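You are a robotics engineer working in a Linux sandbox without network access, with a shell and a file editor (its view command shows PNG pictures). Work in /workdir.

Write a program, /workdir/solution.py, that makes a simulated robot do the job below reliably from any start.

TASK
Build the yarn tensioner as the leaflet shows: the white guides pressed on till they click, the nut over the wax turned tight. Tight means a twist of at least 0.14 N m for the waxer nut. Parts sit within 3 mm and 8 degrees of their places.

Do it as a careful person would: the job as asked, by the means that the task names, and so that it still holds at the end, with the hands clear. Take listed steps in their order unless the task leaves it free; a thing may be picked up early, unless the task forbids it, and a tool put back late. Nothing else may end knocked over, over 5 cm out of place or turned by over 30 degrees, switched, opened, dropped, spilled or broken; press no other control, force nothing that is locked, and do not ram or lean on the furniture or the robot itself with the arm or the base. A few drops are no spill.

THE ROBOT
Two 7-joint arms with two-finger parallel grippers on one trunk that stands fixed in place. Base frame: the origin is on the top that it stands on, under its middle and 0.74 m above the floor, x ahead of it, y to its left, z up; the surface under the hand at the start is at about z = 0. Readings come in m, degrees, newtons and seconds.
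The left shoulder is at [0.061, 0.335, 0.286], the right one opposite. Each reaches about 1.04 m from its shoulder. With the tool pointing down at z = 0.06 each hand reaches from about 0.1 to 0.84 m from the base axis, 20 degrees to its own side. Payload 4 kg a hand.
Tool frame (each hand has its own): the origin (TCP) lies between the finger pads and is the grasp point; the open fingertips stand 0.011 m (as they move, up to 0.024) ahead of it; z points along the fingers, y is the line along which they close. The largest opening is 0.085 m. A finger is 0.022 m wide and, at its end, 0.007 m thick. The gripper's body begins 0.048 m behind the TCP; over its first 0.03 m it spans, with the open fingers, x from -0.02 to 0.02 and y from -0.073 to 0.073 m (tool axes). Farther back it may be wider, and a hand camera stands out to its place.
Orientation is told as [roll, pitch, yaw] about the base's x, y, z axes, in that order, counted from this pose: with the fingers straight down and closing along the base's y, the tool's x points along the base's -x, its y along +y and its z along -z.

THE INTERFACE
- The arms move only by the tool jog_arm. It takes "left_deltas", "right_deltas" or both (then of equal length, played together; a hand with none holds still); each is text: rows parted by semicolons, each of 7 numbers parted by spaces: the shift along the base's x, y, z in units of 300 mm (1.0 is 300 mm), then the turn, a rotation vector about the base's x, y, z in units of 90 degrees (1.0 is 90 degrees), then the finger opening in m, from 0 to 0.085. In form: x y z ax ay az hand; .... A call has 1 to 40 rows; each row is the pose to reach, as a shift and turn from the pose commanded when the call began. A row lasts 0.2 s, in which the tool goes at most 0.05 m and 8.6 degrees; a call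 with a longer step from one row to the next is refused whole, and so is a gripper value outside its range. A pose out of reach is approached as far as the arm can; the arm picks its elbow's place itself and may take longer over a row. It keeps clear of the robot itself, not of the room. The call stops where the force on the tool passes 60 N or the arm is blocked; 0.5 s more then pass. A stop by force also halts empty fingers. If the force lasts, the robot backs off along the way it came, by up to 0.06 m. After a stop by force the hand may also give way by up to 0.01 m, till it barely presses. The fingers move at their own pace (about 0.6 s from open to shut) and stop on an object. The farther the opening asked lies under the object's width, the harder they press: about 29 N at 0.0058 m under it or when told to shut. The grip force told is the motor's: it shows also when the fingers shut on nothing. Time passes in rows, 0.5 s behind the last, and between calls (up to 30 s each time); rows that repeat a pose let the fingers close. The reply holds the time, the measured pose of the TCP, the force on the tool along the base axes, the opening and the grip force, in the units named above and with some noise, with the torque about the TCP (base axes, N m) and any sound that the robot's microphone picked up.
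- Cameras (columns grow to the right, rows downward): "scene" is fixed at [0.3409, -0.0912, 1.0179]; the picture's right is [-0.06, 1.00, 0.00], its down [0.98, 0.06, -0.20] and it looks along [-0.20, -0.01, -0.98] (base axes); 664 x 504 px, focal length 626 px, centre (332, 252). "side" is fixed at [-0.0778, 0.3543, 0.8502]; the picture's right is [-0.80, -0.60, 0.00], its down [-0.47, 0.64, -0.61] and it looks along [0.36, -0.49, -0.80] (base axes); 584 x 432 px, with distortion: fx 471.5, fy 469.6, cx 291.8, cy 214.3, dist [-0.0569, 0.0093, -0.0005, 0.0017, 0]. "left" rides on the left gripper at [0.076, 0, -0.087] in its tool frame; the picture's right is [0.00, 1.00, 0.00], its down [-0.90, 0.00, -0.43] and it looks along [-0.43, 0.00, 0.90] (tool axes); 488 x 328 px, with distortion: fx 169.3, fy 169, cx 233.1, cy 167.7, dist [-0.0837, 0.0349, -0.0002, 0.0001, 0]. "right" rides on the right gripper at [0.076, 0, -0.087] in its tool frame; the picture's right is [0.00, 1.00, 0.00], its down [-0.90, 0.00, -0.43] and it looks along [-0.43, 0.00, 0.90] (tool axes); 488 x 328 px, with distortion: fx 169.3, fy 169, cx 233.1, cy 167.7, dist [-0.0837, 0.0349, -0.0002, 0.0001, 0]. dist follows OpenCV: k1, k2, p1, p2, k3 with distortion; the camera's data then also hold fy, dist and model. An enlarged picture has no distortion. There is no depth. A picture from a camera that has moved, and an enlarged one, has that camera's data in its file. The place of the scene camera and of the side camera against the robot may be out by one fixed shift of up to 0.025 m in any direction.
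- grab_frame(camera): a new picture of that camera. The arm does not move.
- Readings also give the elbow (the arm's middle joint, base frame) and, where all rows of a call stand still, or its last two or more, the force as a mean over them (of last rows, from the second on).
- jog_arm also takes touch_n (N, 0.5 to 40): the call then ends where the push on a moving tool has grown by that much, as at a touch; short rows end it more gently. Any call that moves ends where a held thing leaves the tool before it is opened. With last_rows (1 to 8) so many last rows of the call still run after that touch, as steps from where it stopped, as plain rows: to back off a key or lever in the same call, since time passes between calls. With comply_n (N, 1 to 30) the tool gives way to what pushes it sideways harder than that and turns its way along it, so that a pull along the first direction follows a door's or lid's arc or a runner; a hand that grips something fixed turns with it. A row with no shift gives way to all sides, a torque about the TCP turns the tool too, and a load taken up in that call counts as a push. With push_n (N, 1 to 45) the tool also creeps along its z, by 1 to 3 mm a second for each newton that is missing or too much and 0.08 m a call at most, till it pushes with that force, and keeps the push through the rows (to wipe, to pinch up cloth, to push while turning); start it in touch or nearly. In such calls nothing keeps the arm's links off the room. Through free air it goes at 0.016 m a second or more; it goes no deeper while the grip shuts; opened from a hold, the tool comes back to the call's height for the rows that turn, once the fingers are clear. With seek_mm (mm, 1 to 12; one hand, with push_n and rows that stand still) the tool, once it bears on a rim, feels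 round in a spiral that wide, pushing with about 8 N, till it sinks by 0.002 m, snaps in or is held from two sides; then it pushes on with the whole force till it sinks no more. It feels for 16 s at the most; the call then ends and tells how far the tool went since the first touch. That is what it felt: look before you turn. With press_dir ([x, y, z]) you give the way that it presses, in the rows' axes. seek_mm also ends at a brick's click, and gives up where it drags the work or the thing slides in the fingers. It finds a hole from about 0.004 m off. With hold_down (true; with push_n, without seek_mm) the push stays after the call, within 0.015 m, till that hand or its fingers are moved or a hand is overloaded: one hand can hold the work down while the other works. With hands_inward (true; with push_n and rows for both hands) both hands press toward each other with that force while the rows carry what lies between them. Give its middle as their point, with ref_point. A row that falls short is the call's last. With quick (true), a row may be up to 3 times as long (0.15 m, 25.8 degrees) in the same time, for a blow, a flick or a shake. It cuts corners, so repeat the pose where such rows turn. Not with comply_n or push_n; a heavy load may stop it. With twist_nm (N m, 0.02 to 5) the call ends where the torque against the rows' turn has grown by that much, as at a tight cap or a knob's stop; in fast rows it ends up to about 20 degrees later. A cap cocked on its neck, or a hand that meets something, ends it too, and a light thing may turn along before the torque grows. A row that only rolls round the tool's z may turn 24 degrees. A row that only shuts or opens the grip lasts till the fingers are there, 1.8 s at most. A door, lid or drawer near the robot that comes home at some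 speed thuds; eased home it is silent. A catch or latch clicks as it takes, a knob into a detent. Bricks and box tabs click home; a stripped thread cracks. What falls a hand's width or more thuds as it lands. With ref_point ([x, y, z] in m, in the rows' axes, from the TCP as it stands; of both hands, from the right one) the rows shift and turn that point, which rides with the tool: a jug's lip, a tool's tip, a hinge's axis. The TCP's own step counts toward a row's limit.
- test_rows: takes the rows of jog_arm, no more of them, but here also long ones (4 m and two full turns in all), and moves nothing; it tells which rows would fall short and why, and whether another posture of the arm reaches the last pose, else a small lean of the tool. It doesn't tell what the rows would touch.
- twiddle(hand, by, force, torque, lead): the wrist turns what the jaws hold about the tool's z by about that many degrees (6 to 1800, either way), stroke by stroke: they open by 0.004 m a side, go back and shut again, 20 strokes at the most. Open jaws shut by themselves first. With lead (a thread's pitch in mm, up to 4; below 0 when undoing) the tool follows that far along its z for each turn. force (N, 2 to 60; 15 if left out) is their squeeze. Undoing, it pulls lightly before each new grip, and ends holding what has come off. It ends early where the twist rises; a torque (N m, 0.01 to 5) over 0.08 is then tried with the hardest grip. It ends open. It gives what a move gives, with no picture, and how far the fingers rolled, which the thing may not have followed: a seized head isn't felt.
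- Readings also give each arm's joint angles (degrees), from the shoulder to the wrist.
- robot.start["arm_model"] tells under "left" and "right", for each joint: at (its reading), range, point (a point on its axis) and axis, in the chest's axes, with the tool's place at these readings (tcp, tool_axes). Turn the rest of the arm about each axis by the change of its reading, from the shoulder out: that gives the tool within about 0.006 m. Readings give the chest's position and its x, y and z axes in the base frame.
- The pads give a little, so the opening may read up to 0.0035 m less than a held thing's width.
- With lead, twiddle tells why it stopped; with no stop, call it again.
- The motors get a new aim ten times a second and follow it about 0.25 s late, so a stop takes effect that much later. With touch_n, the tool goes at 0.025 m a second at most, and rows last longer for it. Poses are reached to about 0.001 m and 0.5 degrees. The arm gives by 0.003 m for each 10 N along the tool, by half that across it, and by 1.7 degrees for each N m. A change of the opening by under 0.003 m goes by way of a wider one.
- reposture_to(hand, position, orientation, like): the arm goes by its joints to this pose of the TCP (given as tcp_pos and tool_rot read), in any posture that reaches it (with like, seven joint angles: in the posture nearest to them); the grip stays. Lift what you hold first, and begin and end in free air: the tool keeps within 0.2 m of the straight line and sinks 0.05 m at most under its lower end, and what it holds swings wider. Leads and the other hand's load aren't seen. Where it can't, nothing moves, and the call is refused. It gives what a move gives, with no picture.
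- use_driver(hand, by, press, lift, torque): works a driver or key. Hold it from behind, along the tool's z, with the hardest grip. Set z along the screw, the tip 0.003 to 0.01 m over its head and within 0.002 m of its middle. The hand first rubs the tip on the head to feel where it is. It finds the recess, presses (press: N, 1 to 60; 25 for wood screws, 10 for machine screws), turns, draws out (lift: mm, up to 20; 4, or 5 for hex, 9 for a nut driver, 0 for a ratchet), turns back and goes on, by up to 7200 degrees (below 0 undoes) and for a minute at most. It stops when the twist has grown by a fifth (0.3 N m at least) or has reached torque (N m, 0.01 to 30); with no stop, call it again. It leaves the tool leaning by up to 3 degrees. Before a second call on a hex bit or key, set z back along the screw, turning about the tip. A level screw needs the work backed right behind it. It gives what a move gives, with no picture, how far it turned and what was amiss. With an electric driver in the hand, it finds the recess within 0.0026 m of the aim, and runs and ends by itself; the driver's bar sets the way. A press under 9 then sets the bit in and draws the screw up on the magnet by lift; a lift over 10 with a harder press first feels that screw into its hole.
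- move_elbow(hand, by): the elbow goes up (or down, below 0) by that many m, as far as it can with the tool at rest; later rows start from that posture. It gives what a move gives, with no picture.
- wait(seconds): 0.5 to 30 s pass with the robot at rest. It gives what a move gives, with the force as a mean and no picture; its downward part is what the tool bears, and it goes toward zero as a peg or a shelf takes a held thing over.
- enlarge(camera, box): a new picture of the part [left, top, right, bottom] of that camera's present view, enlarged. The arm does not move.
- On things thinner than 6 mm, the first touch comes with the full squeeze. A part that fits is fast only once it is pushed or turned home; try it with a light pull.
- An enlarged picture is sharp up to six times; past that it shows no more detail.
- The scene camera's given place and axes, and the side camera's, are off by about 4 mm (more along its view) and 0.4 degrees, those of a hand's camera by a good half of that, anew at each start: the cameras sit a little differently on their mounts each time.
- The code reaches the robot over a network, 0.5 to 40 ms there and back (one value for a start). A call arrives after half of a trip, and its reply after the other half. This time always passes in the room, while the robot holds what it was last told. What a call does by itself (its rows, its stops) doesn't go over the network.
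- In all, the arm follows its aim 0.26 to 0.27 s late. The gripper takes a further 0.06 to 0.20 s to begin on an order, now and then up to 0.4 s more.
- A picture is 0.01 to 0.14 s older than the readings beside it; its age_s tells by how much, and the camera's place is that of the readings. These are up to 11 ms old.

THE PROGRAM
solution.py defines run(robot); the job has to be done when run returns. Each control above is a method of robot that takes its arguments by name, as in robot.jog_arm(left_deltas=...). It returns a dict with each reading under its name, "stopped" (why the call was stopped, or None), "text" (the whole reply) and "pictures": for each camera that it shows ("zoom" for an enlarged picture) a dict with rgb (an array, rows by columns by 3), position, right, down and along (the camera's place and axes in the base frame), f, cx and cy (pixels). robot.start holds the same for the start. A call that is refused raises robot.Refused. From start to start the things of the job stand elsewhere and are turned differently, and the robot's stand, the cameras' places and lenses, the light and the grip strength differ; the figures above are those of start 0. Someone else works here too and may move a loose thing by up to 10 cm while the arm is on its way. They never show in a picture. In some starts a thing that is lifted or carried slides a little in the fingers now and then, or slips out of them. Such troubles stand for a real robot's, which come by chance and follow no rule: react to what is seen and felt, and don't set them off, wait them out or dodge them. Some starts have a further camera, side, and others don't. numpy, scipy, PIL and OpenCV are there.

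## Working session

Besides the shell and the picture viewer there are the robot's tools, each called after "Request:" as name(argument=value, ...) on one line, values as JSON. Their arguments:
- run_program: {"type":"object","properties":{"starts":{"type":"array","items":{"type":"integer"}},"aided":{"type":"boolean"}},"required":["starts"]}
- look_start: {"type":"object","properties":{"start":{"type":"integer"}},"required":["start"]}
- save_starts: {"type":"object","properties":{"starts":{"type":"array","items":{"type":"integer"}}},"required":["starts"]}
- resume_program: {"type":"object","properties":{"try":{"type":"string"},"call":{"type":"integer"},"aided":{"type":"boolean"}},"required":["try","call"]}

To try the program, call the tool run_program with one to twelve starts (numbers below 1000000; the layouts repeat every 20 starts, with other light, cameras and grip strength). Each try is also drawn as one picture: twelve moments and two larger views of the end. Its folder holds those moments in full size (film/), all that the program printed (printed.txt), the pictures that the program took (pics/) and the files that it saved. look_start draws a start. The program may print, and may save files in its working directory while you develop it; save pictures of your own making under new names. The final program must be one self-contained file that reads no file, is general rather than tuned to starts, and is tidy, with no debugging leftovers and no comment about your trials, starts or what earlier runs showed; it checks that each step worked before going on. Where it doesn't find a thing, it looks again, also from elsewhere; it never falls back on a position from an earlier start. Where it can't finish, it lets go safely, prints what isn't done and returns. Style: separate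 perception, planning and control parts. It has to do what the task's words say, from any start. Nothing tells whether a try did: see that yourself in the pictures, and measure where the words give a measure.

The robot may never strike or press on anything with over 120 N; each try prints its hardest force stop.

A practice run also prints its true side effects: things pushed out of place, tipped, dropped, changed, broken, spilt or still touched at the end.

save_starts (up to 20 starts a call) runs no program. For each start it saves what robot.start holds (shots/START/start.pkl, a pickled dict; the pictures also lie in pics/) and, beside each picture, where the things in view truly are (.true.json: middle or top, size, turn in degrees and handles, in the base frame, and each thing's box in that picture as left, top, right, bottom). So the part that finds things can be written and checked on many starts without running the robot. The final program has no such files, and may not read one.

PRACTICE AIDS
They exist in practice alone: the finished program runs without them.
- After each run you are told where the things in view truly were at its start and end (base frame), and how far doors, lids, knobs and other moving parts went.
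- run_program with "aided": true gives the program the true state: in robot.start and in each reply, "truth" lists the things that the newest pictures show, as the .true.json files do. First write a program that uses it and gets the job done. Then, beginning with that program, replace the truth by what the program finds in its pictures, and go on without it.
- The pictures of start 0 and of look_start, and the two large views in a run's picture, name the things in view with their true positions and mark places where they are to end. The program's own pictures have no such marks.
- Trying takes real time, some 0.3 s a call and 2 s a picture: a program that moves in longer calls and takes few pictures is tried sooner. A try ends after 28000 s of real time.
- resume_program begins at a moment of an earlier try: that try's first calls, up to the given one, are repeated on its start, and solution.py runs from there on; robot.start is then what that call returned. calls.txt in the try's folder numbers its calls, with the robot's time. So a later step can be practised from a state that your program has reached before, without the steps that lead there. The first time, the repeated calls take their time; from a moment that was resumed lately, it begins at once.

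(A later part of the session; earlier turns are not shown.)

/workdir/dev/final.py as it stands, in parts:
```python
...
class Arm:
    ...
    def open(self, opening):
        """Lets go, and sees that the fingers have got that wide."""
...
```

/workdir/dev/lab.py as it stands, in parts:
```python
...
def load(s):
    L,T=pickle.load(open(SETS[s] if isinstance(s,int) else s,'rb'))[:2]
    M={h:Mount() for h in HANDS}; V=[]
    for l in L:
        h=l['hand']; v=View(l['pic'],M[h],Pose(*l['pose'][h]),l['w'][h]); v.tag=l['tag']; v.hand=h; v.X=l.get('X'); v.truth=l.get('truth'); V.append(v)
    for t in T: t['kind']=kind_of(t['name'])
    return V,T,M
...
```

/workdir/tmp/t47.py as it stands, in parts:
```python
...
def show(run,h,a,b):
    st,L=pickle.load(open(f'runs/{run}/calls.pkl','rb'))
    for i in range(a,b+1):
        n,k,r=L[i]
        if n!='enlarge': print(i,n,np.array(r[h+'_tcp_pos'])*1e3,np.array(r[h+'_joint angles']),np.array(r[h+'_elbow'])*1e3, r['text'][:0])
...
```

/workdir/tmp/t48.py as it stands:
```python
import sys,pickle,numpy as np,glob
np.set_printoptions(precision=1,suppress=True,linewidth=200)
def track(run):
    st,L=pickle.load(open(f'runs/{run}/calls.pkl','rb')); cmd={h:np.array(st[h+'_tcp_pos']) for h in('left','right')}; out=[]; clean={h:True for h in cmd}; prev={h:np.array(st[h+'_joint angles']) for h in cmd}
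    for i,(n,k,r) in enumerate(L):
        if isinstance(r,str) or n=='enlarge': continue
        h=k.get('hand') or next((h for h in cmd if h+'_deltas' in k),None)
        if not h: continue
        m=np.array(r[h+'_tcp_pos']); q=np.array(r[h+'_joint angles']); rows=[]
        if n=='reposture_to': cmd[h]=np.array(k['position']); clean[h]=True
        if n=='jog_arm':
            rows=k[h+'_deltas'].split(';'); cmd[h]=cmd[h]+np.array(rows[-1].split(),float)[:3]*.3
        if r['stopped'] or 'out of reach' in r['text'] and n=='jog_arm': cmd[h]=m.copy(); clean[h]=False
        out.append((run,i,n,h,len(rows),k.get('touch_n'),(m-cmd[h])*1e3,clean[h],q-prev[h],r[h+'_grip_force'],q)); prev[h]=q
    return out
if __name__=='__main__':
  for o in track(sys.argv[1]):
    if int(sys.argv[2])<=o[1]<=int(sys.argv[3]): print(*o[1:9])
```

```bash
cd /workdir; cat > tmp/t51.py <<'E'
import sys,pickle,glob,re,numpy as np
for d in sorted(glob.glob('runs/0*_start*')):
    try: st,L=pickle.load(open(d+'/calls.pkl','rb'))
    except Exception: continue
    g=[(r[h+'_grip_force'],r[h+'_gripper_width'],h) for n,k,r in L if n=='jog_arm' and not isinstance(r,str) for h in('left','right') if h+'_deltas' in k and r[h+'_grip_force']>5]
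    print(d[5:],{h:np.percentile([x[0] for x in g if x[2]==h],[10,50,90]).round(0).tolist() for h in('left','right') if any(x[2]==h for x in g)}, 'nut',np.median([x[0] for x in g if .0245<x[1]<.0275] or [0]))
E
python tmp/t51.py; grep -h "twist 0\|twist -" runs/011_start*/log.txt | wc -l; ls tmp/close_013*
```

```text
009_start1 {'left': [19.0, 29.0, 30.0], 'right': [24.0, 29.0, 30.0]} nut 23.7
009_start4 {'left': [17.0, 23.0, 24.0], 'right': [23.0, 23.0, 24.0]} nut 23.6
009_start5 {'left': [17.0, 21.0, 22.0], 'right': [21.0, 21.0, 22.0]} nut 21.2
010_start1 {'left': [19.0, 29.0, 30.0], 'right': [24.0, 29.0, 30.0]} nut 24.2
011_start20 {'left': [35.0, 35.0, 36.0], 'right': [35.0, 35.0, 36.0]} nut 35.2
011_start22 {'left': [20.0, 26.0, 27.0], 'right': [25.0, 26.0, 27.0]} nut 26.4
011_start26 {'left': [27.0, 35.0, 36.0], 'right': [32.0, 32.0, 34.0]} nut 0.0
011_start27 {'left': [27.0, 35.0, 36.0], 'right': [30.0, 35.0, 36.0]} nut 35.150000000000006
011_start29 {'left': [12.0, 16.0, 19.0], 'right': [12.0, 13.0, 15.0]} nut 16.7
011_start30 {'left': [20.0, 28.0, 29.0], 'right': [28.0, 28.0, 29.0]} nut 0.0
011_start31 {'left': [22.0, 25.0, 26.0], 'right': [18.0, 18.0, 25.0]} nut 25.2
011_start33 {} nut 0.0
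011_start35 {'left': [17.0, 18.0, 18.0]} nut 0.0
011_start36 {'left': [25.0, 26.0, 39.0]} nut 0.0
011_start37 {'left': [17.0, 22.0, 23.0], 'right': [17.0, 19.0, 22.0]} nut 22.2
011_start38 {'left': [31.0, 40.0, 40.0], 'right': [39.0, 40.0, 41.0]} nut 40.1
013_start41 {'left': [26.0, 30.0, 35.0], 'right': [34.0, 34.0, 34.0]} nut 0.0
013_start43 {'left': [22.0, 26.0, 29.0], 'right': [20.0, 32.0, 33.0]} nut 32.2
013_start44 {'left': [23.0, 34.0, 35.0], 'right': [26.0, 34.0, 35.0]} nut 34.2
013_start45 {'left': [37.0, 38.0, 38.0], 'right': [29.0, 38.0, 38.0]} nut 38.0
013_start48 {'left': [36.0, 40.0, 40.0], 'right': [28.0, 40.0, 40.0]} nut 40.1
013_start50 {'left': [20.0, 21.0, 21.0], 'right': [18.0, 23.0, 26.0]} nut 25.1
013_start52 {'left': [29.0, 33.0, 33.0], 'right': [29.0, 37.0, 41.0]} nut 37.3
013_start53 {'left': [26.0, 30.0, 33.0], 'right': [26.0, 33.0, 33.0]} nut 33.3
013_start54 {'left': [16.0, 20.0, 21.0], 'right': [16.0, 20.0, 21.0]} nut 20.25
013_start55 {'left': [24.0, 24.0, 25.0], 'right': [19.0, 24.0, 25.0]} nut 21.05
013_start56 {'left': [19.0, 21.0, 24.0], 'right': [24.0, 24.0, 25.0]} nut 21.25
013_start59 {'left': [19.0, 23.0, 24.0], 'right': [16.0, 23.0, 24.0]} nut 23.25
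279
tmp/close_013_start41.pkl
tmp/close_013_start43.pkl
tmp/close_013_start44.pkl
tmp/close_013_start45.pkl
tmp/close_013_start48.pkl
tmp/close_013_start50.pkl
tmp/close_013_start52.pkl
tmp/close_013_start53.pkl
tmp/close_013_start54.pkl
tmp/close_013_start55.pkl
```

```bash
cd /workdir; grep -n "twist" runs/011_start29/log.txt | cut -c1-200 | tail -60; cat runs/011_start29/printed.txt; cat dev/ex[4-7].py | head -150
```

```text
609:2526.5 #1608   = twist 0.0491 
610:2536.6 #1618   = twist 0.0919 
611:2546.7 #1628   = twist 0.0171 
613:2549.8 #1632      . jog_arm {'twist_nm': 0.07} [295.4 -76.4  84.3] F [0.0, 0.2, 0.3] M [0.01, -0.01, -0.19] R [0.0, 0.0, -135.8]  w 0.0262 16.3 stopped in row 2 (left hand): the torque grew by the
615:2564.1 #1645   = twist 0.0825 
616:2574.2 #1655   = twist 0.1127 
617:2584.3 #1665   = twist 0.1603 
618:2594.5 #1675   = twist 0.1634 
619:2604.6 #1685   = twist 0.1062 
620:2614.7 #1695   = twist 0.1089 
621:2624.8 #1705   = twist 0.0931 
622:2634.9 #1715   = twist 0.1033 
623:2645.1 #1725   = twist 0.0809 
624:2655.2 #1735   = twist 0.0829 
625:2665.3 #1745   = twist 0.1059 
626:2675.4 #1755   = twist 0.0770 
627:2685.6 #1765   = twist 0.0740 
628:2695.7 #1775   = twist 0.0574 
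629:2705.8 #1785   = twist 0.0221 
631:2709.3 #1789      . jog_arm {'twist_nm': 0.07} [295.2 -76.5  84.2] F [0.6, -0.4, 0.6] M [0.02, 0.02, -0.2] R [0.0, 0.0, -136.3]  w 0.026 15.0 stopped in row 2 (left hand): the torque grew by the a
633:2723.7 #1802   = twist 0.0712 
634:2733.8 #1812   = twist 0.0999 
635:2743.9 #1822   = twist 0.1219 
636:2754.0 #1832   = twist 0.1833 
637:2764.1 #1842   = twist 0.1277 
638:2774.3 #1852   = twist 0.1324 
639:2784.4 #1862   = twist 0.1597 
640:2794.5 #1872   = twist 0.1140 
641:2804.7 #1882   = twist 0.1063 
642:2814.8 #1892   = twist 0.0871 
643:2825.7 #1902   = twist 0.0748 
644:2835.8 #1912   = twist 0.0981 
645:2846.0 #1922   = twist 0.0947 
646:2856.1 #1932   = twist 0.0745 
647:2866.2 #1942   = twist 0.0551 
648:2876.4 #1952   = twist 0.0546 
649:2886.5 #1962   = twist 0.0288 
651:2890.8 #1966      . jog_arm {'twist_nm': 0.07} [295.3 -76.3  84. ] F [-0.4, -0.9, 0.8] M [-0.06, -0.03, -0.07] R [0.6, -0.1, -136.9]  w 0.026 15.4 stopped in row 2 (left hand): the torque grew by 
653:2905.2 #1979   = twist 0.0454 
654:2915.3 #1989   = twist 0.0962 
655:2925.4 #1999   = twist 0.1297 
656:2935.5 #2009   = twist 0.1856 
657:2945.7 #2019   = twist 0.1593 
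658:2955.8 #2029   = twist 0.1575 
659:2965.9 #2039   = twist 0.1329 
660:2976.0 #2049   = twist 0.1373 
661:2986.1 #2059   = twist 0.1519 
662:2996.3 #2069   = twist 0.1337 
663:3006.4 #2079   = twist 0.0828 
664:3016.5 #2089   = twist 0.1169 
665:3026.6 #2099   = twist 0.0613 
666:3036.8 #2109   = twist 0.0486 
667:3046.9 #2119   = twist 0.0633 
668:3057.0 #2129   = twist -0.0264 
670:3060.7 #2133      . jog_arm {'twist_nm': 0.07} [295.1 -76.1  83.3] F [0.4, -0.8, 0.4] M [0.01, 0.0, -0.15] R [0.7, -0.1, -136.0]  w 0.0263 15.3 stopped in row 2 (left hand): the torque grew by the
672:3074.7 #2146   = twist 0.0642 
673:3084.8 #2156   = twist 0.0853 
674:3095.0 #2166   = twist 0.1639 
675:3105.1 #2176   = twist 0.1886 
676:3115.2 #2186   = twist 0.1944 
Trouble with the porcelain guide on the pin by the outer post: the right arm did not get where it was sent.
Trouble with the waxer nut on the waxer's stud: it does not get tight.
built 11 real 11352 cpu 481
def run(robot):
    import builtins; builtins.print=lambda *a,**k:None
    b=B(robot); T=robot.start['truth']; t0=time.time()
    def box(h,bx,tag):
        r=robot.enlarge(camera=h,box=bx)
        b.log.append(dict(tag=tag,pic=r['pictures']['zoom'],pose={g:(b.pose(g).p,b.pose(g).R) for g in HANDS},hand=h,w={g:b.r[g+'_gripper_width'] for g in HANDS},truth=r.get('truth'),q={g:b.r[g+'_joint angles'] for g in HANDS}))
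    def head(h,p): d=np.array(p)-b.k[h].shoulder; return np.degrees(np.arctan2(d[1],d[0]))
    def elbow(h):
        k=b.k[h]; P=b.pose(h); e=k.forward(k.inverse(P.p,P.R))[0][0]
        d=np.linalg.norm(e-b.r[h+'_elbow'])
        if d>0.07:
            t=b.r['time_s']; b.r=robot.move_elbow(hand=h,by=0.2); print('elbow',round(d,3),'->',round(np.linalg.norm(e-b.r[h+'_elbow']),3),'took',b.r['time_s']-t,'moved',(b.pose(h).p-P.p)*1e3,b.r[h+'_joint angles'])
    try:
        leaf=[t for t in T if 'leaflet' in t['name']][0]['centre']; cy=leaf[1]
        bed=[t for t in T if 'bed' in t['name']][0]; bc=np.array(bed['centre'])
        for h in HANDS: box(h,[0,0,488,328],'start')
        park={'left':[0.26,0.36,0.34],'right':[0.26,-0.33,0.34]}
        for h in HANDS: b.repost(h,park[h],down(0))
        for h,s in(('left',1),('right',-1)):
            for x,y,lean in[(0.24,0.36,-25),(0.24,0.36,0),(0.38,0.36,0),(0.38,0.11,0),(0.24,0.11,0),(0.24,0.11,-25)]:
                p=[x,cy+s*y,0.25]
                if s*p[1]<0.0: p[1]=0.0
                if b.go(h,p,down(0,lean)):
                    elbow(h); box(h,[0,0,272,183],'survey'); box(h,[200,0,472,183],'survey')
            mine=[t for t in T if t['size'][0]<0.05 and (t['centre'][1]-cy)*s>0 and np.hypot(t['centre'][0]-0.06,t['centre'][1]-s*0.33)>0.22 and t['centre'][0]<leaf[0]-0.12]
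            for t in mine:
                c=np.array(t['centre'])
                for dy in([0,80*s] if t['tilt'] or 'guide' in t['name'] else [0]):
                    if b.go(h,[c[0],c[1],0.11],down(head(h,c)-dy)):
                        elbow(h); b.zoom(h,c,4,t['name'])
            if np.hypot(bc[0]-0.06,bc[1]-s*0.33)<0.6:
              for dy,z in((-85,0.15),(0,0.2),(85,0.15)):
                p=np.array([max(bc[0],0.25),bc[1],z])
                if b.go(h,p,down(head(h,p)+dy)):
                    elbow(h); b.zoom(h,bc,1.7,'bed'); b.zoom(h,bc,3.5,'bedz')
            b.go(h,park[h],down(0)); elbow(h)
    finally:
        pickle.dump((b.log,T,robot.start['arm_model']),open('log.pkl','wb')); print(time.time()-t0)
def run(robot):
    b=B(robot); T=robot.start['truth']; h='right'
    f=open('log.txt','w')
    import builtins; pr=builtins.print; builtins.print=lambda *a,**k:(pr(*a,file=f),f.flush())
    def find(n,near): return min([t for t in T if n in t['name']],key=lambda t:np.hypot(t['centre'][0]-near[0],t['centre'][1]-near[1]))
    bed=find('bed',(0,0)); bc=np.array(bed['centre']); bx=heading(bed['yaw'])
    def fix(p,R):
        for i in range(2): b.move(h,p,R,hold=1)
    def pick(t,d,yaw):
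        c=np.array(t['centre']); top=t['foot_top_z'][1]; z=max(t['foot_top_z'][0]+.0255,top+.012)
        b.w[h]=d+.016; R=down(yaw)
        b.go(h,[c[0],c[1],.11],R); b.r=robot.move_elbow(hand=h,by=.2); b.move(h,[c[0],c[1],z+.03],R); b.move(h,[c[0],c[1],z],R,step=.012,hold=1)
        b.move(h,w=max(0,d-.008)); b.move(h,[c[0],c[1],.12]); return z-t['foot_top_z'][0]
    def txt(): print('   TEXT',b.r['text'].replace('\n',' | ')[:900])
    def put(s,foot,ztip,zseat,d,yaw,off=(0,0),fine=True):
        p=bc+bx*s+[off[0],off[1],0]; R=down(yaw)
        b.go(h,[p[0],p[1],.12],R); fix([p[0],p[1],ztip+foot+.005],R); b.zoom(h,np.array([p[0],p[1],ztip]),3,'over')
        z=ztip+foot+.005
        while z>zseat+foot-.003:
            z-=.003 if fine else .05
            z=max(z,zseat+foot-.0031)
            b.move(h,[p[0],p[1],z],R,step=.002,hold=2,touch_n=6); print('    foot z',round((b.pose(h).p[2]-foot)*1e3,1),b.r[h+'_moment'])
            if b.r['stopped']: txt(); break
        return p,R
    def release(d):
        b.move(h,w=d+.012); P=b.pose(h); b.move(h,[P.p[0],P.p[1],.12]); b.zoom(h,P.p*[1,1,0]+[0,0,.03],3,'done')
    try:
        b.repost('left',[0.26,0.45,0.34],down(0)); b.repost(h,[0.26,-0.33,0.34],down(0))
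        print('GUIDE'); foot=pick(find('guide',(.426,-.093)),.018,45); p,R=put(.124,foot,.033,.017,.018,90)
        for n in (8,15,25):
            b.move(h,hold=5,push_n=n); print(' push',n,round((b.pose(h).p[2]-foot)*1e3,1)); txt()
        release(.018)
        print('DISC'); foot=pick(find('steel',(.46,0)),.04,45); put(-.062,foot,.064,.024,.04,90,off=(.0015,0)); release(.04)
        print('CUP'); foot=pick(find('cup',(.2,0)),.04,90); put(-.062,foot,.064,.034,.04,90,fine=False); release(.04)
        print('BLUE'); foot=pick(find('blue',(.2,0)),.022,45); put(-.062,foot,.064,.037,.022,90,fine=False); release(.022)
        w=find('wax roll',(0,0))
        print('WAX'); foot=pick(w,.038,w['yaw']-90); put(.070,foot,.061,.024,.038,90); release(.038)
        print('COVER'); foot=pick(find('cover',(0,0)),.034,20); put(.070,foot,.061,.042,.034,90,fine=False); release(.034)
        print('NUT'); foot=pick(find('waxer nut',(0,0)),.027,20); put(.070,foot,.061,.045,.027,90)
        for i in range(3):
            b.r=robot.twiddle(hand=h,by=720,force=15,torque=0.2,lead=1.0); txt(); print('    foot z',round((b.pose(h).p[2]-foot)*1e3,1),b.r['time_s']); b.zoom(h,b.pose(h).p+[0,0,-.02],3,'nut')
        release(.027)
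    finally:
        pickle.dump((b.log,T),open('log.pkl','wb'))
def run(robot):
    h='right'; f=open('log.txt','w')
    import builtins; pr=builtins.print; builtins.print=lambda *a,**k:(pr(*a,file=f),f.flush())
    S=dict(w=0.010)
    def jog(ds,**kw):
        rows=";".join(" ".join(f"{x:.6f}" for x in [*(np.array(d)*1e-3/0.3),0,0,0,S['w']]) for d in ds)
        r=robot.jog_arm(right_deltas=rows,**kw); return r
    def tail(r): return r['text'].split('chest axes')[1].split('\n',1)[1:]
    for n in (8,14,17,20,25):
        r=jog([[0,0,0]]*5,push_n=n); print(n,r['right_tcp_pos'],r['right_mean force'],tail(r),[k for k in r if 'right' not in k and 'left' not in k])
    S['w']=0.03; jog([[0,0,0]]); r=jog([[0,0,30],[0,0,60],[0,0,90]])
    cmd=np.array(r['right_tcp_pos'])*1e3
    def st(ds,tag='',**kw):
        nonlocal cmd
        r=jog(ds,**kw); cmd=cmd+ds[-1]; print(tag,ds[-1],len(ds),r['time_s'],np.round(np.array(r['right_tcp_pos'])*1e3-cmd,1),r['right_tool_rot'],r['right_joint angles']); return r
    for i in range(3): st([[0,0,0]]*3,'hold')
    for d in([.3,0,0],[-.3,0,0],[0,.3,0],[0,-.3,0],[0,0,-1],[0,0,1]):
        for i in range(6): st([d],'step')
    for i in range(4): st([[0,0,-2*k] for k in range(1,11)],'down'); st([[0,0,0]]*2,'hold')
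    for i in range(4): st([[0,0,2*k] for k in range(1,11)],'up')
    for i in range(8): st([[0,0,-2*k] for k in range(1,6)],'downtouch',touch_n=5)
    for i in range(2): st([[0,0,20],[0,0,40]],'up')
    for i in range(6): st([[20*(-1)**i,0,0]],'x20'); st([[0,0,0]],'hold')


import pickle, re
def run(robot):
    job = Job(robot); out = []
    for hand, arm in job.arms.items():
        arm.reposture(job.planners[hand].park)
    shown = 0
    for hand, arm in job.arms.items():
        side = np.sign(arm.kinematics.shoulder[1])
        for name, centre, bearings in (("mast", [0, 0], (0, 45 * side, 90 * side, -45 * side)),
                                       ("own", arm.kinematics.shoulder[:2], (0, -45 * side, -90 * side, -120 * side)),
                                       ("other", arm.kinematics.shoulder[:2] * [1, -1], (0, 45 * side, 80 * side))):
            if hand == "right" and name != "own": continue
            for bearing in bearings:
                arm.reposture(Pose(np.array([0.25, 0.08 * side, 0.25]), facing(0)))
                b = heading(bearing); c = np.array([*centre, 0.0])
                for z, rel, lean in product((0.03, 0.1), (0, 45, 90, 135, 180, 225, 270, 315), (0, 15, 30, -15)):
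                    R = turn(np.cross(UP, b), lean) @ facing(bearing + rel)
                    poses = [Pose(c + b * d + UP * z, R) for d in np.arange(0.19, 0.045, -0.004)]
                    q = job.planners[hand].joints(poses)
                    if not np.all(arm.kinematics.margin(q[:8]) > 3): continue
                    rows = ";".join(" ".join(f"{v:.5f}" for v in (*twist_between(arm.aim, p) / np.repeat([0.3, np.pi / 2], 3), 0.04)) for p in poses)
                    try: r = robot.test_rows(**{hand + "_deltas": rows}); text = r["text"]
                    except robot.Refused as e: text = "REFUSED " + str(e)
                    if shown < 3: print(name, bearing, z, rel, lean, text[:700]); shown += 1
                    out.append((hand, name, bearing, z, rel, lean, [(p.p, p.R) for p in poses], text))
        arm.reposture(job.planners[hand].park)
    pickle.dump((robot.start["arm_model"], robot.start["chest position"], out), open("probe.pkl", "wb")); print(len(out))
```

```bash
cd /workdir; cat > tmp/t52.py <<'E'
import sys,glob; sys.path[:0]=['tmp']
from t48 import *
E={}
for d in sorted(glob.glob('runs/013_*')):
    T=track(d[5:])
    for j,o in enumerate(T):
        if o[2]=='jog_arm' and o[7]: E.setdefault(o[5],[]).append(o[6])
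for k,v in E.items():
    v=np.array(v); print(k,len(v),'xy',np.percentile(np.linalg.norm(v[:,:2],axis=1),[50,90,99,100]),'z',np.percentile(v[:,2],[0,5,50,95,100]))
E
python tmp/t52.py; grep -c "= lower False" runs/013_*/log.txt; cat runs/013_*/printed.txt
```

```text
None 774 xy [1.  2.7 4.2 5.1] z [-4.7 -1.8 -0.1  1.5  3.6]
4 42 xy [0.9 2.6 3.6 3.9] z [-2.5 -1.3 -0.   1.6  1.8]
8 41 xy [1.  2.6 3.3 3.5] z [-2.4 -1.   0.1  1.2  2.3]
5 34 xy [0.7 2.7 3.4 3.5] z [-2.3 -1.6 -0.4  1.4  2.6]
1.8 1 xy [1.2 1.2 1.2 1.2] z [0.3 0.3 0.3 0.3 0.3]
7 21 xy [0.9 2.7 3.  3.1] z [-3.  -2.1 -0.2  0.8  1.5]
runs/013_start41/log.txt:1
runs/013_start43/log.txt:0
runs/013_start44/log.txt:0
runs/013_start45/log.txt:1
runs/013_start48/log.txt:3
runs/013_start50/log.txt:0
runs/013_start52/log.txt:1
runs/013_start53/log.txt:0
runs/013_start54/log.txt:6
runs/013_start55/log.txt:0
runs/013_start56/log.txt:1
runs/013_start59/log.txt:0
Trouble with the steel disc on the outer post: the steel disc has left the left fingers.
Giving up: the steel disc on the outer post did not go on in 12 tries.
Not done: the steel disc on the outer post.
Not done: the steel disc on the middle post.
Not done: the brass cup on the outer post.
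Not done: the brass cup on the middle post.
Not done: the red weight on the outer post.
Not done: the blue weight on the middle post.
Not done: the wax roll on the square post.
Not done: the wax cover on the square post.
Not done: the waxer nut on the waxer's stud.
built 2 real 1277 cpu 130
Trouble with the porcelain guide on the pin by the outer post: the bed was not where it had been seen.
built 11 real 2124 cpu 149
built 11 real 2064 cpu 170
Trouble with the porcelain guide on the pin by the waxer: the right arm did not get where it was sent.
built 11 real 2068 cpu 156
Trouble with the brass cup on the outer post: the left fingers did not get the brass cup.
Trouble with the brass cup on the middle post: the brass cup has left the left fingers.
built 11 real 2156 cpu 162
built 11 real 2187 cpu 199
Trouble with the steel disc on the outer post: it is no longer where it was seen.
Trouble with the brass cup on the middle post: the left arm did not get where it was sent.
built 11 real 2135 cpu 193
built 11 real 2113 cpu 167
built 11 real 2189 cpu 150
built 11 real 2111 cpu 140
Trouble with the waxer nut on the waxer's stud: it does not get tight.
built 11 real 2659 cpu 248
Trouble with the waxer nut on the waxer's stud: the right fingers did not get the waxer nut.
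built 11 real 2229 cpu 157
```

```bash
cd /workdir; python tmp/t48.py 013_start45 0 125 | cut -c1-150
```

```text
2 reposture_to left 0 None [ 0.7 -0.2 -0.1] True [  10.7  -29.4   38.6   17.5   -8.9    8.7 -150.4]
3 reposture_to right 0 None [0.5 0.1 0.1] True [  38.2  -50.8   80.5   25.7  -35.    -4.3 -137.4]
4 jog_arm left 8 None [ 1.1 -0.6 -0.1] True [ 16.7  31.1 -20.6  -6.8  -9.9  -3.1 -34.1]
7 jog_arm left 6 None [ 0.8 -0.8 -0.2] True [  7.1 -15.5  -3.7  11.4   9.7 -16.9 -14.1]
10 jog_arm left 6 None [0.8 2.2 0.6] True [ -6.2  13.9   6.3 -15.7   4.7   2.4  11.1]
13 jog_arm right 8 None [-1.6 -1.5 -1.1] True [ 16.7  30.5 -20.7  -5.9  -9.9  -3.6 -34. ]
16 jog_arm right 6 None [0.2 0.1 0.1] True [  7.3 -15.1  -3.9  10.6   9.9 -16.5 -14.8]
19 jog_arm right 6 None [-1.   1.4  0.7] True [ -5.8  14.3   6.1 -16.    4.9   2.6  10.3]
22 jog_arm left 8 None [ 0.6  0.7 -2.2] True [-24.6 -18.2  14.9  22.5  -6.6 -19.9  42.5]
25 jog_arm left 6 None [ 0.  -2.2 -0.4] True [ -0.4 -10.4   0.4   4.8   1.5  20.5  -0.3]
28 jog_arm left 6 None [-0.3 -1.6 -0.8] True [  1.   21.3  -0.7 -12.6   1.9  16.3  -2.7]
31 jog_arm left 13 None [-0.5  0.4  1.3] True [-30.9 -24.6  26.6 -22.    5.7  19.9 -16.5]
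32 move_elbow left 0 None [-0.5  0.4  1.4] True [0.  0.  0.  0.  0.  0.  0.1]
33 jog_arm right 9 None [ 1.5  3.4 -0.3] True [-29.6 -18.1  17.1  22.   -8.8 -19.6  50.8]
36 jog_arm right 6 None [0.2 5.1 0.3] True [ -1.7 -10.4   1.7   5.7   4.1  19.2   0.6]
39 jog_arm right 6 None [-0.1  1.6  0.3] True [  2.6  20.9  -2.2 -12.9   3.6  16.9  -6.1]
42 jog_arm right 9 None [ 1.3 -0.6 -0.1] True [-15.5 -22.4  14.4 -21.7  -0.7  19.2 -12.8]
43 jog_arm right 18 None [-0.4 -0.9  0.3] True [ 53.8  39.5 -32.4  15.3   7.9 -52.9 -88.2]
46 jog_arm right 16 None [-0.4 -0.4 -0.8] True [-11.2   9.  -25.6  -5.1  17.6   6.4  79.3]
47 move_elbow right 0 None [-0.4 -0.4 -0.7] True [ 24.   -7.3  36.    0.8 -23.2  -5.2  22. ]
50 jog_arm right 16 None [-1.1 -0.2  0.7] True [-18.    0.3 -28.1   6.   15.   -0.1  81.6]
51 move_elbow right 0 None [-1.1  0.1 -0. ] True [ 7.9 -2.3 11.2  0.2 -6.7 -1.6  6.7]
54 jog_arm right 30 None [-1.9  0.  -0.9] True [ -52.8  -40.3   40.9  -16.6   -9.8   53.4 -103.6]
55 jog_arm left 25 None [ 2.  -1.4  0.3] True [ 78.3  49.9 -37.7   0.4   2.1 -47.3 -84.7]
58 jog_arm left 16 None [ 0.4  0.4 -0.3] True [-11.3   8.3 -26.7  -5.3  19.7   6.9  80.5]
59 move_elbow left 0 None [ 0.3  0.3 -0.1] True [ 17.3  -6.2  29.9   0.8 -21.6  -5.   17.8]
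62 jog_arm left 16 None [-0.2 -0.3 -0.9] True [-14.3   1.8 -27.2   5.7  18.4   1.   80.4]
63 move_elbow left 0 None [-0.5 -0.5 -0.8] True [ 13.   -4.5  21.    0.5 -14.6  -3.5  12.9]
66 jog_arm left 34 None [-0.6  2.7  0.3] True [ -71.6  -51.3   47.    -1.7   -1.5   48.4 -111.8]
67 move_elbow left 0 None [-0.4  2.7  0.2] True [-14.6   2.4  -7.5  -0.2  -3.3  -1.    6.8]
68 jog_arm right 16 None [-1.2  0.2 -0.2] True [ 39.9  44.7 -19.4  15.5  -0.6 -59.4 -56.4]
70 jog_arm right 16 None [ 0.5  0.1 -0.3] True [-16.    4.3 -26.2  -1.7  20.    3.4  79. ]
71 move_elbow right 0 None [ 0.4  0.1 -0.1] True [ 3.2 -1.1  4.9  0.2 -3.7 -0.9  3.5]
73 jog_arm right 10 None [0.7 0.7 0.3] True [-10.2   5.8 -14.5   2.1  14.7   0.4  46.6]
74 move_elbow right 0 None [ 0.3  0.8 -0.1] True [ 24.8  -6.9  36.4   1.1 -30.9  -6.7  29.2]
76 jog_arm right 1 None [ 0.2  1.  -0. ] True [ 0.   0.  -0.1  0.   0.1  0.  -0.1]
77 jog_arm right 4 None [0.7 0.  0. ] True [ 0.   2.9  0.2  1.3  0.6 -4.3 -0.4]
78 jog_arm right 10 4 [0.1 0.3 0.1] True [ 0.2  3.8  0.2  1.1  0.8 -4.8 -0.4]
79 jog_arm right 1 None [-0.   0.3 -0.1] True [0. 0. 0. 0. 0. 0. 0.]
80 jog_arm right 3 8 [0.7 0.8 0.5] True [-0.2 -1.6 -0.4 -0.5 -0.1  2.1  0. ]
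81 jog_arm right 5 None [0.3 0.8 0.3] True [ 0.3 -4.7  0.4 -1.6 -1.5  6.3  1.5]
83 jog_arm right 27 None [ 0.6 -1.2 -0.4] True [  61.9   -6.9   28.     8.9  -19.     1.  -155.4]
85 jog_arm right 5 None [-0.1  0.9  0.1] True [-2.2  4.  -2.6  1.4 -3.  -5.2  2.6]
88 jog_arm right 4 None [-0.3 -0.3 -0.2] True [-0.5  0.7 -0.6  0.6 -0.6 -1.3  0.6]
89 jog_arm right 10 5 [ 0.1  0.  -0.7] True [-0.9  1.5 -1.1  0.4 -1.  -1.9  0.9]
90 jog_arm right 16 9 [0. 0. 0.] False [-0.9  1.  -1.   0.3 -0.9 -1.5  0.8]
92 jog_arm right 1 None [0.1 0.  0. ] False [-0.2  0.  -0.1  0.   0.   0.   0.1]
93 jog_arm right 1 None [ 0.9 -0.1  0.3] False [ 0.7  0.   0.5  0.1  0.4 -0.2 -0.5]
94 jog_arm right 6 None [ 0.2 -0.3  0.7] False [ 4.4 -7.5  5.  -2.9  5.8 10.2 -5.3]
95 jog_arm right 1 None [ 0.3 -0.3  0.5] False [0.  0.1 0.  0.  0.  0.  0. ]
96 jog_arm right 7 None [-0.1  0.8 -1.2] False [-20.1  -1.5  -1.5   1.3 -19.1   6.7   7.3]
99 jog_arm right 9 None [ 0.1  1.8 -0.4] False [-21.5  12.6   3.7 -21.4  13.9   4.2  29.8]
101 jog_arm right 16 None [ 0.1 -0.2  0.6] False [-16.   -1.9 -27.   -0.2  20.7  -2.8  79.3]
103 jog_arm right 15 None [-0.2  0.5  0.7] False [ 16.3   2.8  25.7   3.2 -21.3  -1.4 -74.5]
105 jog_arm right 1 None [-0.1  0.5  0.7] False [0. 0. 0. 0. 0. 0. 0.]
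106 jog_arm right 4 None [1.2 2.7 1.7] False [-1.   2.7 -1.5  0.4 -1.4 -3.   0.9]
107 jog_arm right 10 4 [ 0.3 -0.3 -0.1] False [-2.   3.3 -2.3  1.8 -2.  -5.2  2.2]
108 jog_arm right 1 None [ 0.3 -0.3 -0. ] False [0.  0.  0.  0.  0.  0.  0.1]
109 jog_arm right 9 None [ 0.  -0.4  1.4] False [ 4.7 -9.8  6.5 -4.3  5.5 14.3 -4.5]
110 jog_arm right 1 None [-0.1 -0.4  1.1] False [0. 0. 0. 0. 0. 0. 0.]
111 jog_arm right 5 None [-1.3 -1.5 -1.4] False [ -5.    0.    2.6 -16.7   1.9  16.7  -3. ]
113 jog_arm right 13 None [-1.2  0.4  1.1] False [ -2.8  -1.  -20.2  -2.8  10.8  -0.4  60.8]
115 jog_arm right 13 None [-1.1  0.5 -0.2] False [-10.6  -9.3 -21.   16.6  10.4  -7.8  66.7]
117 jog_arm right 5 None [-0.1 -0.2  1. ] False [ -1.5  10.6   7.4   3.1  -2.1 -14.  -10.7]
119 jog_arm right 16 None [-0.2 -0.2  0. ] False [ 17.4   2.5  28.   -1.6 -20.8   3.4 -79.6]
121 jog_arm right 6 None [ 0.  -0.4  0.7] False [-5.   0.2 -8.1  2.9  4.9 -5.1 20.4]
123 jog_arm right 1 None [ 0.1 -0.3  0.7] False [0.1 0.  0.  0.  0.  0.  0. ]
124 jog_arm right 4 None [-0.2 -0.3  0.9] False [-0.8  2.5 -1.2  1.2 -0.9 -3.7  0.7]
125 jog_arm right 10 4 [-0.4 -0.6  0.3] False [-1.1  3.5 -1.6  1.  -1.1 -4.6  0.9]
```

```bash
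cd /workdir; cat > tmp/t52.py <<'E'
import sys,glob; sys.path[:0]=['tmp']
from t48 import *
for d in sorted(glob.glob('runs/013_*')):
    T=track(d[5:])
    for h in ('left','right'):
        print(d[-2:],h[0],' '.join(f"{o[1]}:{np.linalg.norm(o[6]):.1f}{'' if o[7] else '*'}" for o in T if o[3]==h and o[5] in (4,5) and o[2]=='jog_arm'))
E
python tmp/t52.py
```

```text
41 l 77:1.0 89:0.0* 95:0.8* 147:2.4* 168:0.4* 179:0.4* 191:1.2* 202:0.7* 214:0.9* 225:1.3* 237:0.3* 248:1.3* 260:1.0* 271:0.4* 283:1.0* 294:1.3* 306:0.8* 317:1.1* 329:1.2* 340:0.5* 353:1.4* 364:0.9* 376:1.1* 387:1.1* 399:1.5* 410:0.4*
41 r 115:2.4 126:1.8
43 l 77:1.0 116:1.6* 127:1.6* 148:1.2* 159:3.4* 177:2.6* 188:1.5* 205:2.1* 216:2.2* 233:2.1* 244:2.5* 260:3.3* 271:1.8* 287:0.2* 298:3.1* 347:1.3* 359:2.0*
43 r 317:1.5 328:1.2 378:0.7 389:0.5 405:2.4
44 l 76:0.9 87:0.6 166:1.2* 177:2.1* 194:2.0* 206:2.0* 222:1.6* 233:1.4* 254:2.7* 266:1.7* 282:1.4* 293:1.5* 310:1.7* 321:1.7*
44 r 107:1.6 118:2.5 137:1.5* 148:1.5* 340:1.5* 351:1.2* 367:1.6*
45 l 186:2.8 197:2.4 245:3.2 256:2.8 272:1.8 283:3.0 299:3.0 310:0.0* 316:1.0* 340:1.0* 351:0.2*
45 r 78:0.3 89:0.7 107:0.5* 125:0.8* 137:1.6* 155:1.8* 166:1.2* 216:1.6* 227:1.6* 370:2.2* 381:2.6* 397:2.4*
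48 l 188:1.0 199:1.1 216:0.5 236:1.0 247:0.8 263:1.1 285:1.7* 296:1.0* 377:0.5* 389:1.4*
48 r 77:0.6 89:0.4 107:0.9* 118:0.0* 124:0.0* 130:0.0* 136:2.8* 154:2.9* 165:3.2* 315:3.3* 326:3.1* 343:2.8* 354:3.2* 408:3.6* 421:3.5* 439:2.9*
50 l 146:1.4 158:0.6 174:0.7 185:0.9 201:1.8 212:1.0 291:1.6 302:1.4
50 r 82:0.9 94:0.8 112:0.7* 123:0.7* 231:0.5* 243:0.6* 260:0.4* 272:1.1* 321:0.6* 332:0.2* 349:1.1* 361:1.4* 377:0.6*
52 l 77:0.9 88:0.8 250:1.8* 272:1.3* 283:1.4* 300:1.2* 311:1.5* 327:1.3* 338:2.0*
52 r 109:3.1 120:3.0 155:2.2* 167:1.3* 188:1.3* 199:1.5* 215:2.5* 226:1.9* 360:2.0* 371:0.0* 377:1.1* 393:0.9* 404:1.1* 420:1.4*
53 l 137:2.3 148:2.6 256:2.7 267:2.8
53 r 75:0.2 86:0.3 105:0.6* 116:0.8* 170:1.3* 181:1.2* 197:1.0* 209:0.6* 225:1.3* 236:1.7* 286:1.2* 297:0.9* 313:1.7* 324:1.4* 340:1.0* 351:1.1* 373:0.8*
54 l 76:0.5 87:1.1 394:2.1*
54 r 107:1.8 118:0.0* 124:0.0* 130:0.0* 136:0.0* 142:2.1* 161:1.4* 172:1.1* 188:1.8* 199:1.5* 215:1.5* 226:1.7* 242:1.2* 253:1.5* 269:1.4* 280:0.0* 286:0.0* 292:1.0* 309:1.8* 320:0.5* 338:1.0* 349:0.5* 365:1.2* 376:0.4*
55 l 74:0.9 85:0.4 168:2.3* 181:3.4* 197:2.6* 208:2.5* 224:3.5* 235:3.6* 251:2.6* 262:3.1* 278:1.6* 289:3.4*
55 r 105:2.0 116:2.0 134:0.8* 145:1.4* 307:0.8* 318:0.8* 336:0.9* 348:1.4* 370:0.8*
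56 l 79:0.4 90:0.0* 96:1.0* 116:1.0* 128:1.7* 146:2.0* 157:1.5* 177:2.5* 188:1.6* 208:0.6* 219:1.0* 235:0.0* 247:0.5* 263:1.6* 274:0.8* 352:1.4* 363:1.6* 382:0.0* 576:1.8*
56 r 293:4.0 304:3.2 322:2.7 333:3.5
59 l 135:1.2 146:0.9 163:1.4 175:1.0 194:1.1 205:0.7 225:0.7 237:0.8 256:1.0 267:1.0 283:1.0 294:1.2
59 r 75:0.3 87:0.3 105:0.8* 116:1.7* 312:1.6* 323:1.5* 340:2.1* 351:1.5* 367:1.6* 387:2.2*
```

```bash
cd /workdir; cat > tmp/t52.py <<'E'
import sys,glob; sys.path[:0]=['tmp']
from t48 import *
for run in sys.argv[1:]:
    st,L=pickle.load(open(f'runs/{run}/calls.pkl','rb'))
    T=track(run); last=None
    for j,o in enumerate(T):
        r=L[o[1]][2]
        if last and last[3]!=o[3] and o[1]>20: print('   parked',last[3],last[1],last[2],last[6])
        if o[2]=='move_elbow' and np.abs(o[8]).max()>.5: print('      elbow',o[1],o[3],T[j-1][6],o[6])
        if r['stopped']: print('   stop',o[1],o[3],r['stopped'][-60:])
        elif o[5] in (4,5): print(o[1],o[3],o[6])
        last=o
E
python tmp/t52.py 013_start45 013_start56 | cut -c1-150 | head -170
```

```text
   parked right 19 jog_arm [-1.   1.4  0.7]
   parked left 32 move_elbow [-0.5  0.4  1.4]
      elbow 47 right [-0.4 -0.4 -0.8] [-0.4 -0.4 -0.7]
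      elbow 51 right [-1.1 -0.2  0.7] [-1.1  0.1 -0. ]
   parked right 54 jog_arm [-1.9  0.  -0.9]
      elbow 59 left [ 0.4  0.4 -0.3] [ 0.3  0.3 -0.1]
      elbow 63 left [-0.2 -0.3 -0.9] [-0.5 -0.5 -0.8]
      elbow 67 left [-0.6  2.7  0.3] [-0.4  2.7  0.2]
   parked left 67 move_elbow [-0.4  2.7  0.2]
      elbow 71 right [ 0.5  0.1 -0.3] [ 0.4  0.1 -0.1]
      elbow 74 right [0.7 0.7 0.3] [ 0.3  0.8 -0.1]
78 right [0.1 0.3 0.1]
89 right [ 0.1  0.  -0.7]
   stop 90 right ose now lies on the row's line, as far along as the tool got
107 right [ 0.3 -0.3 -0.1]
125 right [-0.4 -0.6  0.3]
      elbow 131 right [0.9 0.1 1.6] [ 0.4 -0.6  1.5]
137 right [ 0.5 -0.3  1.5]
   stop 138 right ose now lies on the row's line, as far along as the tool got
155 right [-1.3  1.2  0.2]
166 right [-0.4  0.8  0.7]
      elbow 175 right [ 1.3 -0.9 -2.2] [ 1.4 -0.9 -2.3]
   parked right 175 move_elbow [ 1.4 -0.9 -2.3]
      elbow 179 left [-0.5  3.   1. ] [-0.5  2.9  1. ]
      elbow 182 left [-0.3  2.4  0.2] [-0.2  2.3  0.4]
186 left [-0.   2.6  1.1]
197 left [-0.5  2.3 -0.1]
      elbow 210 left [-0.8  2.8 -0.3] [-0.5  2.8 -0.4]
   parked left 210 move_elbow [-0.5  2.8 -0.4]
      elbow 212 right [-1.9  0.8 -0.8] [-1.8  0.9 -0.7]
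216 right [-1.3  0.9 -0.2]
227 right [-1.   1.1  0.5]
      elbow 236 right [-2.5 -0.2  1.3] [-2.5 -0.3  1.3]
   parked right 236 move_elbow [-2.5 -0.3  1.3]
245 left [-0.7  3.   0.8]
256 left [-0.3  2.8 -0.2]
272 left [-0.1  1.4  1.1]
283 left [-0.9  2.8  0.6]
299 left [-1.4  2.6  0.3]
   stop 310 left ose now lies on the row's line, as far along as the tool got
316 left [-0.3  1.  -0.3]
      elbow 330 left [0.3 2.5 0.3] [0.8 2.5 0.4]
      elbow 336 left [ 1.   0.6 -0.1] [1.3 0.6 0. ]
340 left [ 0.  -0.9  0.4]
351 left [ 0.1  0.2 -0.1]
      elbow 360 left [ 0.7 -0.2 -2.7] [ 1.  -0.1 -2.7]
   parked left 360 move_elbow [ 1.  -0.1 -2.7]
      elbow 364 right [-2.2 -0.7  0.8] [-2.1 -0.6  1. ]
370 right [-2.1 -0.   0.6]
381 right [-2.5 -0.1  0.9]
397 right [-1.7 -0.2  1.7]
      elbow 403 right [-1.6 -0.   0.6] [-1.7 -0.   0.6]
   stop 409 right ose now lies on the row's line, as far along as the tool got
   stop 411 right ose now lies on the row's line, as far along as the tool got
   stop 464 right the amount asked; the commanded pose is now the measured one
      elbow 490 right [-2.1  2.4  0.1] [-2.5  2.2  0.1]
   parked right 19 jog_arm [-0.1  1.1  0. ]
   parked left 32 move_elbow [ 1.3 -0.9  2.3]
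      elbow 47 right [-0.6  0.4  0.1] [-0.5  0.5 -0.2]
      elbow 51 right [ 1.  -0.7 -0.2] [ 0.8 -0.3 -0.4]
      elbow 55 right [0.  1.5 1.7] [0.3 1.4 1.8]
   parked right 55 move_elbow [0.3 1.4 1.8]
      elbow 60 left [-0.  -0.6 -0.5] [-0.1 -0.8 -0.3]
      elbow 64 left [ 0.2  0.6 -0.4] [ 0.2  0.6 -0.4]
      elbow 68 left [1.6 1.9 0.1] [ 1.9  2.1 -0. ]
   parked left 68 move_elbow [ 1.9  2.1 -0. ]
   parked right 73 jog_arm [-1.3  2.7  0.4]
      elbow 75 left [-1.8 -0.6  1.6] [-1.8 -0.5  2. ]
79 left [-0.  -0.4  0. ]
   stop 90 left ose now lies on the row's line, as far along as the tool got
96 left [0.8 0.2 0.6]
   stop 97 left ose now lies on the row's line, as far along as the tool got
      elbow 107 left [ 2.2  0.5 -4.8] [ 1.9  0.4 -4.9]
116 left [ 0.6  0.7 -0.4]
      elbow 122 left [-0.7  0.  -1.3] [-0.9 -0.2 -1. ]
128 left [0.7 1.5 0.3]
   stop 129 left ose now lies on the row's line, as far along as the tool got
146 left [ 1.3 -0.8  1.2]
157 left [-0.3 -1.5 -0.2]
177 left [ 0.4 -2.5  0.2]
188 left [-0.1 -1.1  1.1]
208 left [-0.4 -0.5  0.2]
219 left [-0.1 -0.9  0.5]
   stop 235 left ose now lies on the row's line, as far along as the tool got
247 left [ 0.4 -0.3  0.2]
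263 left [-0.2 -1.5 -0.2]
274 left [ 0.  -0.6 -0.6]
      elbow 287 left [ 0.8 -0.2  2.8] [ 1.6 -0.4  2.8]
   parked left 287 move_elbow [ 1.6 -0.4  2.8]
      elbow 289 right [-0.   2.8 -3. ] [-0.4  2.9 -2.6]
293 right [-1.5  3.6 -0.8]
304 right [-0.7  3.1  0.4]
      elbow 315 right [-1.1  2.6  0.2] [-1.1  2.6  0.2]
      elbow 318 right [-1.4  2.3  0.8] [-1.2  2.5  0.5]
322 right [-1.5  2.2  0.2]
333 right [-1.5  3.2 -0.4]
      elbow 346 right [-0.1  4.6  0.4] [ 0.9  4.9 -0. ]
   parked right 346 move_elbow [ 0.9  4.9 -0. ]
      elbow 348 left [-2.1 -1.4 -0.1] [-2.4 -1.3  0.1]
352 left [-0.7 -1.   0.7]
363 left [-0.7 -0.7  1.3]
      elbow 372 left [ 0.9 -0.8 -1. ] [ 0.9 -0.8 -0.7]
      elbow 376 left [-0.  -1.8  0.8] [-0.1 -1.9  1.1]
   stop 382 left ose now lies on the row's line, as far along as the tool got
   stop 394 left ose now lies on the row's line, as far along as the tool got
   stop 396 left ose now lies on the row's line, as far along as the tool got
   stop 449 left the amount asked; the commanded pose is now the measured one
   stop 463 left the amount asked; the commanded pose is now the measured one
   stop 477 left the amount asked; the commanded pose is now the measured one
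   stop 491 left the amount asked; the commanded pose is now the measured one
   stop 505 left the amount asked; the commanded pose is now the measured one
   stop 519 left the amount asked; the commanded pose is now the measured one
   stop 534 left the amount asked; the commanded pose is now the measured one
   stop 548 left the amount asked; the commanded pose is now the measured one
   stop 564 left ose now lies on the row's line, as far along as the tool got
576 left [-0.7 -1.6 -0.3]
   stop 578 left the amount asked; the commanded pose is now the measured one
      elbow 608 left [-0.2 -2.1 -0.8] [-0.4 -1.6 -0.9]
```

```bash
cd /workdir; cat > tmp/t53.py <<'E'
import sys,pickle,numpy as np,glob
np.set_printoptions(precision=2,suppress=True,linewidth=200)
def series(run):
    st,L=pickle.load(open(run+'/calls.pkl','rb')); H=('left','right'); cmd={h:np.array(st[h+'_tcp_pos']) for h in H}; out=[]
    for i,(n,k,r) in enumerate(L):
        if isinstance(r,str) or n not in('jog_arm','reposture_to'): continue
        h=k.get('hand') or next(h for h in H if h+'_deltas' in k); m=np.array(r[h+'_tcp_pos'])
        if n=='reposture_to': cmd[h]=np.array(k['position']); continue
        rows=np.array([x.split() for x in k[h+'_deltas'].split(';')],float)[:,:3]*.3; P=np.vstack([[0,0,0],rows])+cmd[h]
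        cmd[h]=P[-1]
        if r['stopped']:
            for g in H: cmd[g]=np.array(r[g+'_tcp_pos'])
            if "row's line" in r['stopped']:
                Q=np.concatenate([np.linspace(a,b,20) for a,b in zip(P,P[1:])]); cmd[h]=Q[np.argmin(np.linalg.norm(Q-m,axis=1))]
            out.append((h,'stop',m-cmd[h]))
        else: out.append((h,'slow' if k.get('touch_n') in(4,5) else 'travel' if len(rows)>1 and not k.get('touch_n') and not k.get('twist_nm') else 'other',m-cmd[h]))
    return out
S=[series(d) for d in sorted(glob.glob('runs/013_*'))]
for leak in(0,.1,.25,.5,1):
    E=[]
    for s in S:
        x={h:np.zeros(3) for h in('left','right')}
        for h,t,e in s:
            if t=='travel': x[h]+=leak*(e-x[h])
            if t=='slow': E.append((e-x[h])*1e3)
    E=np.array(E); print(leak,len(E),'xy',np.percentile(np.linalg.norm(E[:,:2],axis=1),[50,90,99,100]),'z',np.percentile(E[:,2],[0,5,50,95,100]))
for s in S: print(np.percentile([np.linalg.norm(e)*1e3 for h,t,e in s if t=='slow'],[50,90,100]),np.percentile([np.linalg.norm(e)*1e3 for h,t,e in s if t=='travel'],[50,90,100]))
E
python tmp/t53.py
```

```text
0 263 xy [0.57 1.1  1.7  2.41] z [-1.68 -0.82  0.02  1.14  2.36]
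0.1 263 xy [0.52 1.1  1.57 1.99] z [-1.25 -0.83 -0.02  1.    1.93]
0.25 263 xy [0.55 1.21 1.73 1.95] z [-1.59 -0.83 -0.01  1.06  1.61]
0.5 263 xy [0.64 1.27 2.17 2.68] z [-1.97 -1.01 -0.02  1.15  1.88]
1 263 xy [0.77 1.67 2.9  3.5 ] z [-1.86 -1.21  0.02  1.33  2.32]
[0.91 1.3  2.01] [1.06 2.03 3.66]
[1.16 1.78 2.65] [1.55 2.79 4.84]
[0.77 1.1  1.35] [0.89 1.84 3.08]
[0.76 1.49 1.73] [1.34 2.41 5.36]
[0.6  1.35 3.33] [0.69 1.24 2.18]
[0.65 1.17 1.44] [0.95 1.9  3.03]
[0.93 1.7  1.74] [1.36 2.7  5.98]
[0.53 1.03 1.19] [1.06 2.23 3.55]
[1.02 1.38 1.8 ] [1.29 2.52 4.37]
[0.87 1.34 1.4 ] [1.33 2.73 5.49]
[0.97 1.47 1.57] [1.55 2.85 8.31]
[0.7  1.02 1.8 ] [0.75 1.45 1.96]
```

```bash
cd /workdir; cat > tmp/t54.py <<'E'
import sys,pickle,numpy as np,glob,re
np.set_printoptions(precision=1,suppress=True,linewidth=200)
for run in sorted(glob.glob('runs/01[0-3]_*')):
    try: st,L=pickle.load(open(run+'/calls.pkl','rb'))
    except Exception: continue
    H=('left','right'); cmd={h:np.array(st[h+'_tcp_pos']) for h in H}; show={h:0 for h in H}
    for i,(n,k,r) in enumerate(L):
        if isinstance(r,str) or n not in('jog_arm','reposture_to'): continue
        h=k.get('hand') or next(h for h in H if h+'_deltas' in k); m=np.array(r[h+'_tcp_pos'])
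        if n=='reposture_to': cmd[h]=np.array(k['position']); continue
        rows=np.array([x.split() for x in k[h+'_deltas'].split(';')],float)[:,:3]*.3
        cmd[h]=cmd[h]+rows[-1]
        if r['stopped']:
            for g in H: cmd[g]=np.array(r[g+'_tcp_pos'])
        if 'out of reach' in r['text']: show[h]=4; print(run,i,len(rows),[l for l in r['text'].split('\n') if 'out of reach' in l][0][55:200])
        if show[h]: show[h]-=1; print('    ',i,(m-cmd[h])*1e3,r['stopped'])
E
python tmp/t54.py | cut -c1-200
```

```text
runs/011_start29 252 40 an: row 8 (row 8: joint 6 at its end (1 is at the shoulder); short by 0.006 m and 0.0 degrees)
     252 [ 35.7 -55.4 143.1] None
     253 [ 34.1 -53.1 145.6] None
     254 [ 34.6 -54.1 146.8] None
     255 [ 33.9 -52.9 146. ] None
runs/011_start31 106 4 n: row 1 (row 1: the arm would meet the robot's body; short by 0.013 m and 0.0 degrees)
     106 [ 5.5 -0.4 26.4] None
     107 [ 5.4 -0.4 26.4] None
runs/011_start31 108 5 n: row 1 (row 1: the arm would meet the robot's body; short by 0.014 m and 0.0 degrees)
     108 [  5.4  -0.4 -15.8] None
     109 [  5.5  -0.4 -15.8] None
     110 [  7.4   0.8 -15.4] None
     112 [  5.4  -3.3 -15.8] None
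runs/011_start31 126 4 n: row 2 (row 2: the arm would meet the robot's body; short by 0.006 m and 0.0 degrees)
     126 [  7.4   1.6 -11.6] None
runs/011_start31 127 11 n: row 1 (row 1: the arm would meet the robot's body; short by 0.004 m and 0.0 degrees)
     127 [11.8  1.6 25. ] None
     128 [11.9  1.6 25. ] None
     129 [11.9  1.6 25. ] None
runs/011_start31 130 9 n: row 2 (row 2: the arm would meet the robot's body; short by 0.013 m and 0.0 degrees)
     130 [ 11.2   1.4 -55.3] None
     131 [ 11.3   1.5 -55.8] None
     132 [ 11.9   0.3 -55.8] None
     134 [ 10.8   2.  -52.8] None
runs/011_start31 146 4 n: row 2 (row 2: the arm would meet the robot's body; short by 0.009 m and 0.0 degrees)
     146 [ 13.5   0.9 -47.4] None
     147 [ 13.5   0.8 -47.2] None
runs/011_start31 148 6 n: row 1 (row 1: the arm would meet the robot's body; short by 0.011 m and 0.0 degrees)
     148 [  13.2    0.9 -101.5] None
     149 [  13.2    1.  -101.8] None
     150 [  11.6   -2.5 -104.1] None
     152 [  13.1    1.6 -104. ] None
runs/011_start31 207 4 n: row 1 (row 1: the arm would meet the robot's body; short by 0.012 m and 0.0 degrees)
     207 [ 16.9   1.6 -75. ] None
     208 [ 16.9   1.7 -75.1] None
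runs/011_start31 209 5 n: row 1 (row 1: the arm would meet the robot's body; short by 0.013 m and 0.0 degrees)
     209 [  16.9    1.6 -115.7] None
     210 [  16.9    1.7 -115.8] None
     211 [  18.2    1.9 -115.1] None
     213 [  17.3   -0.3 -115.9] None
```

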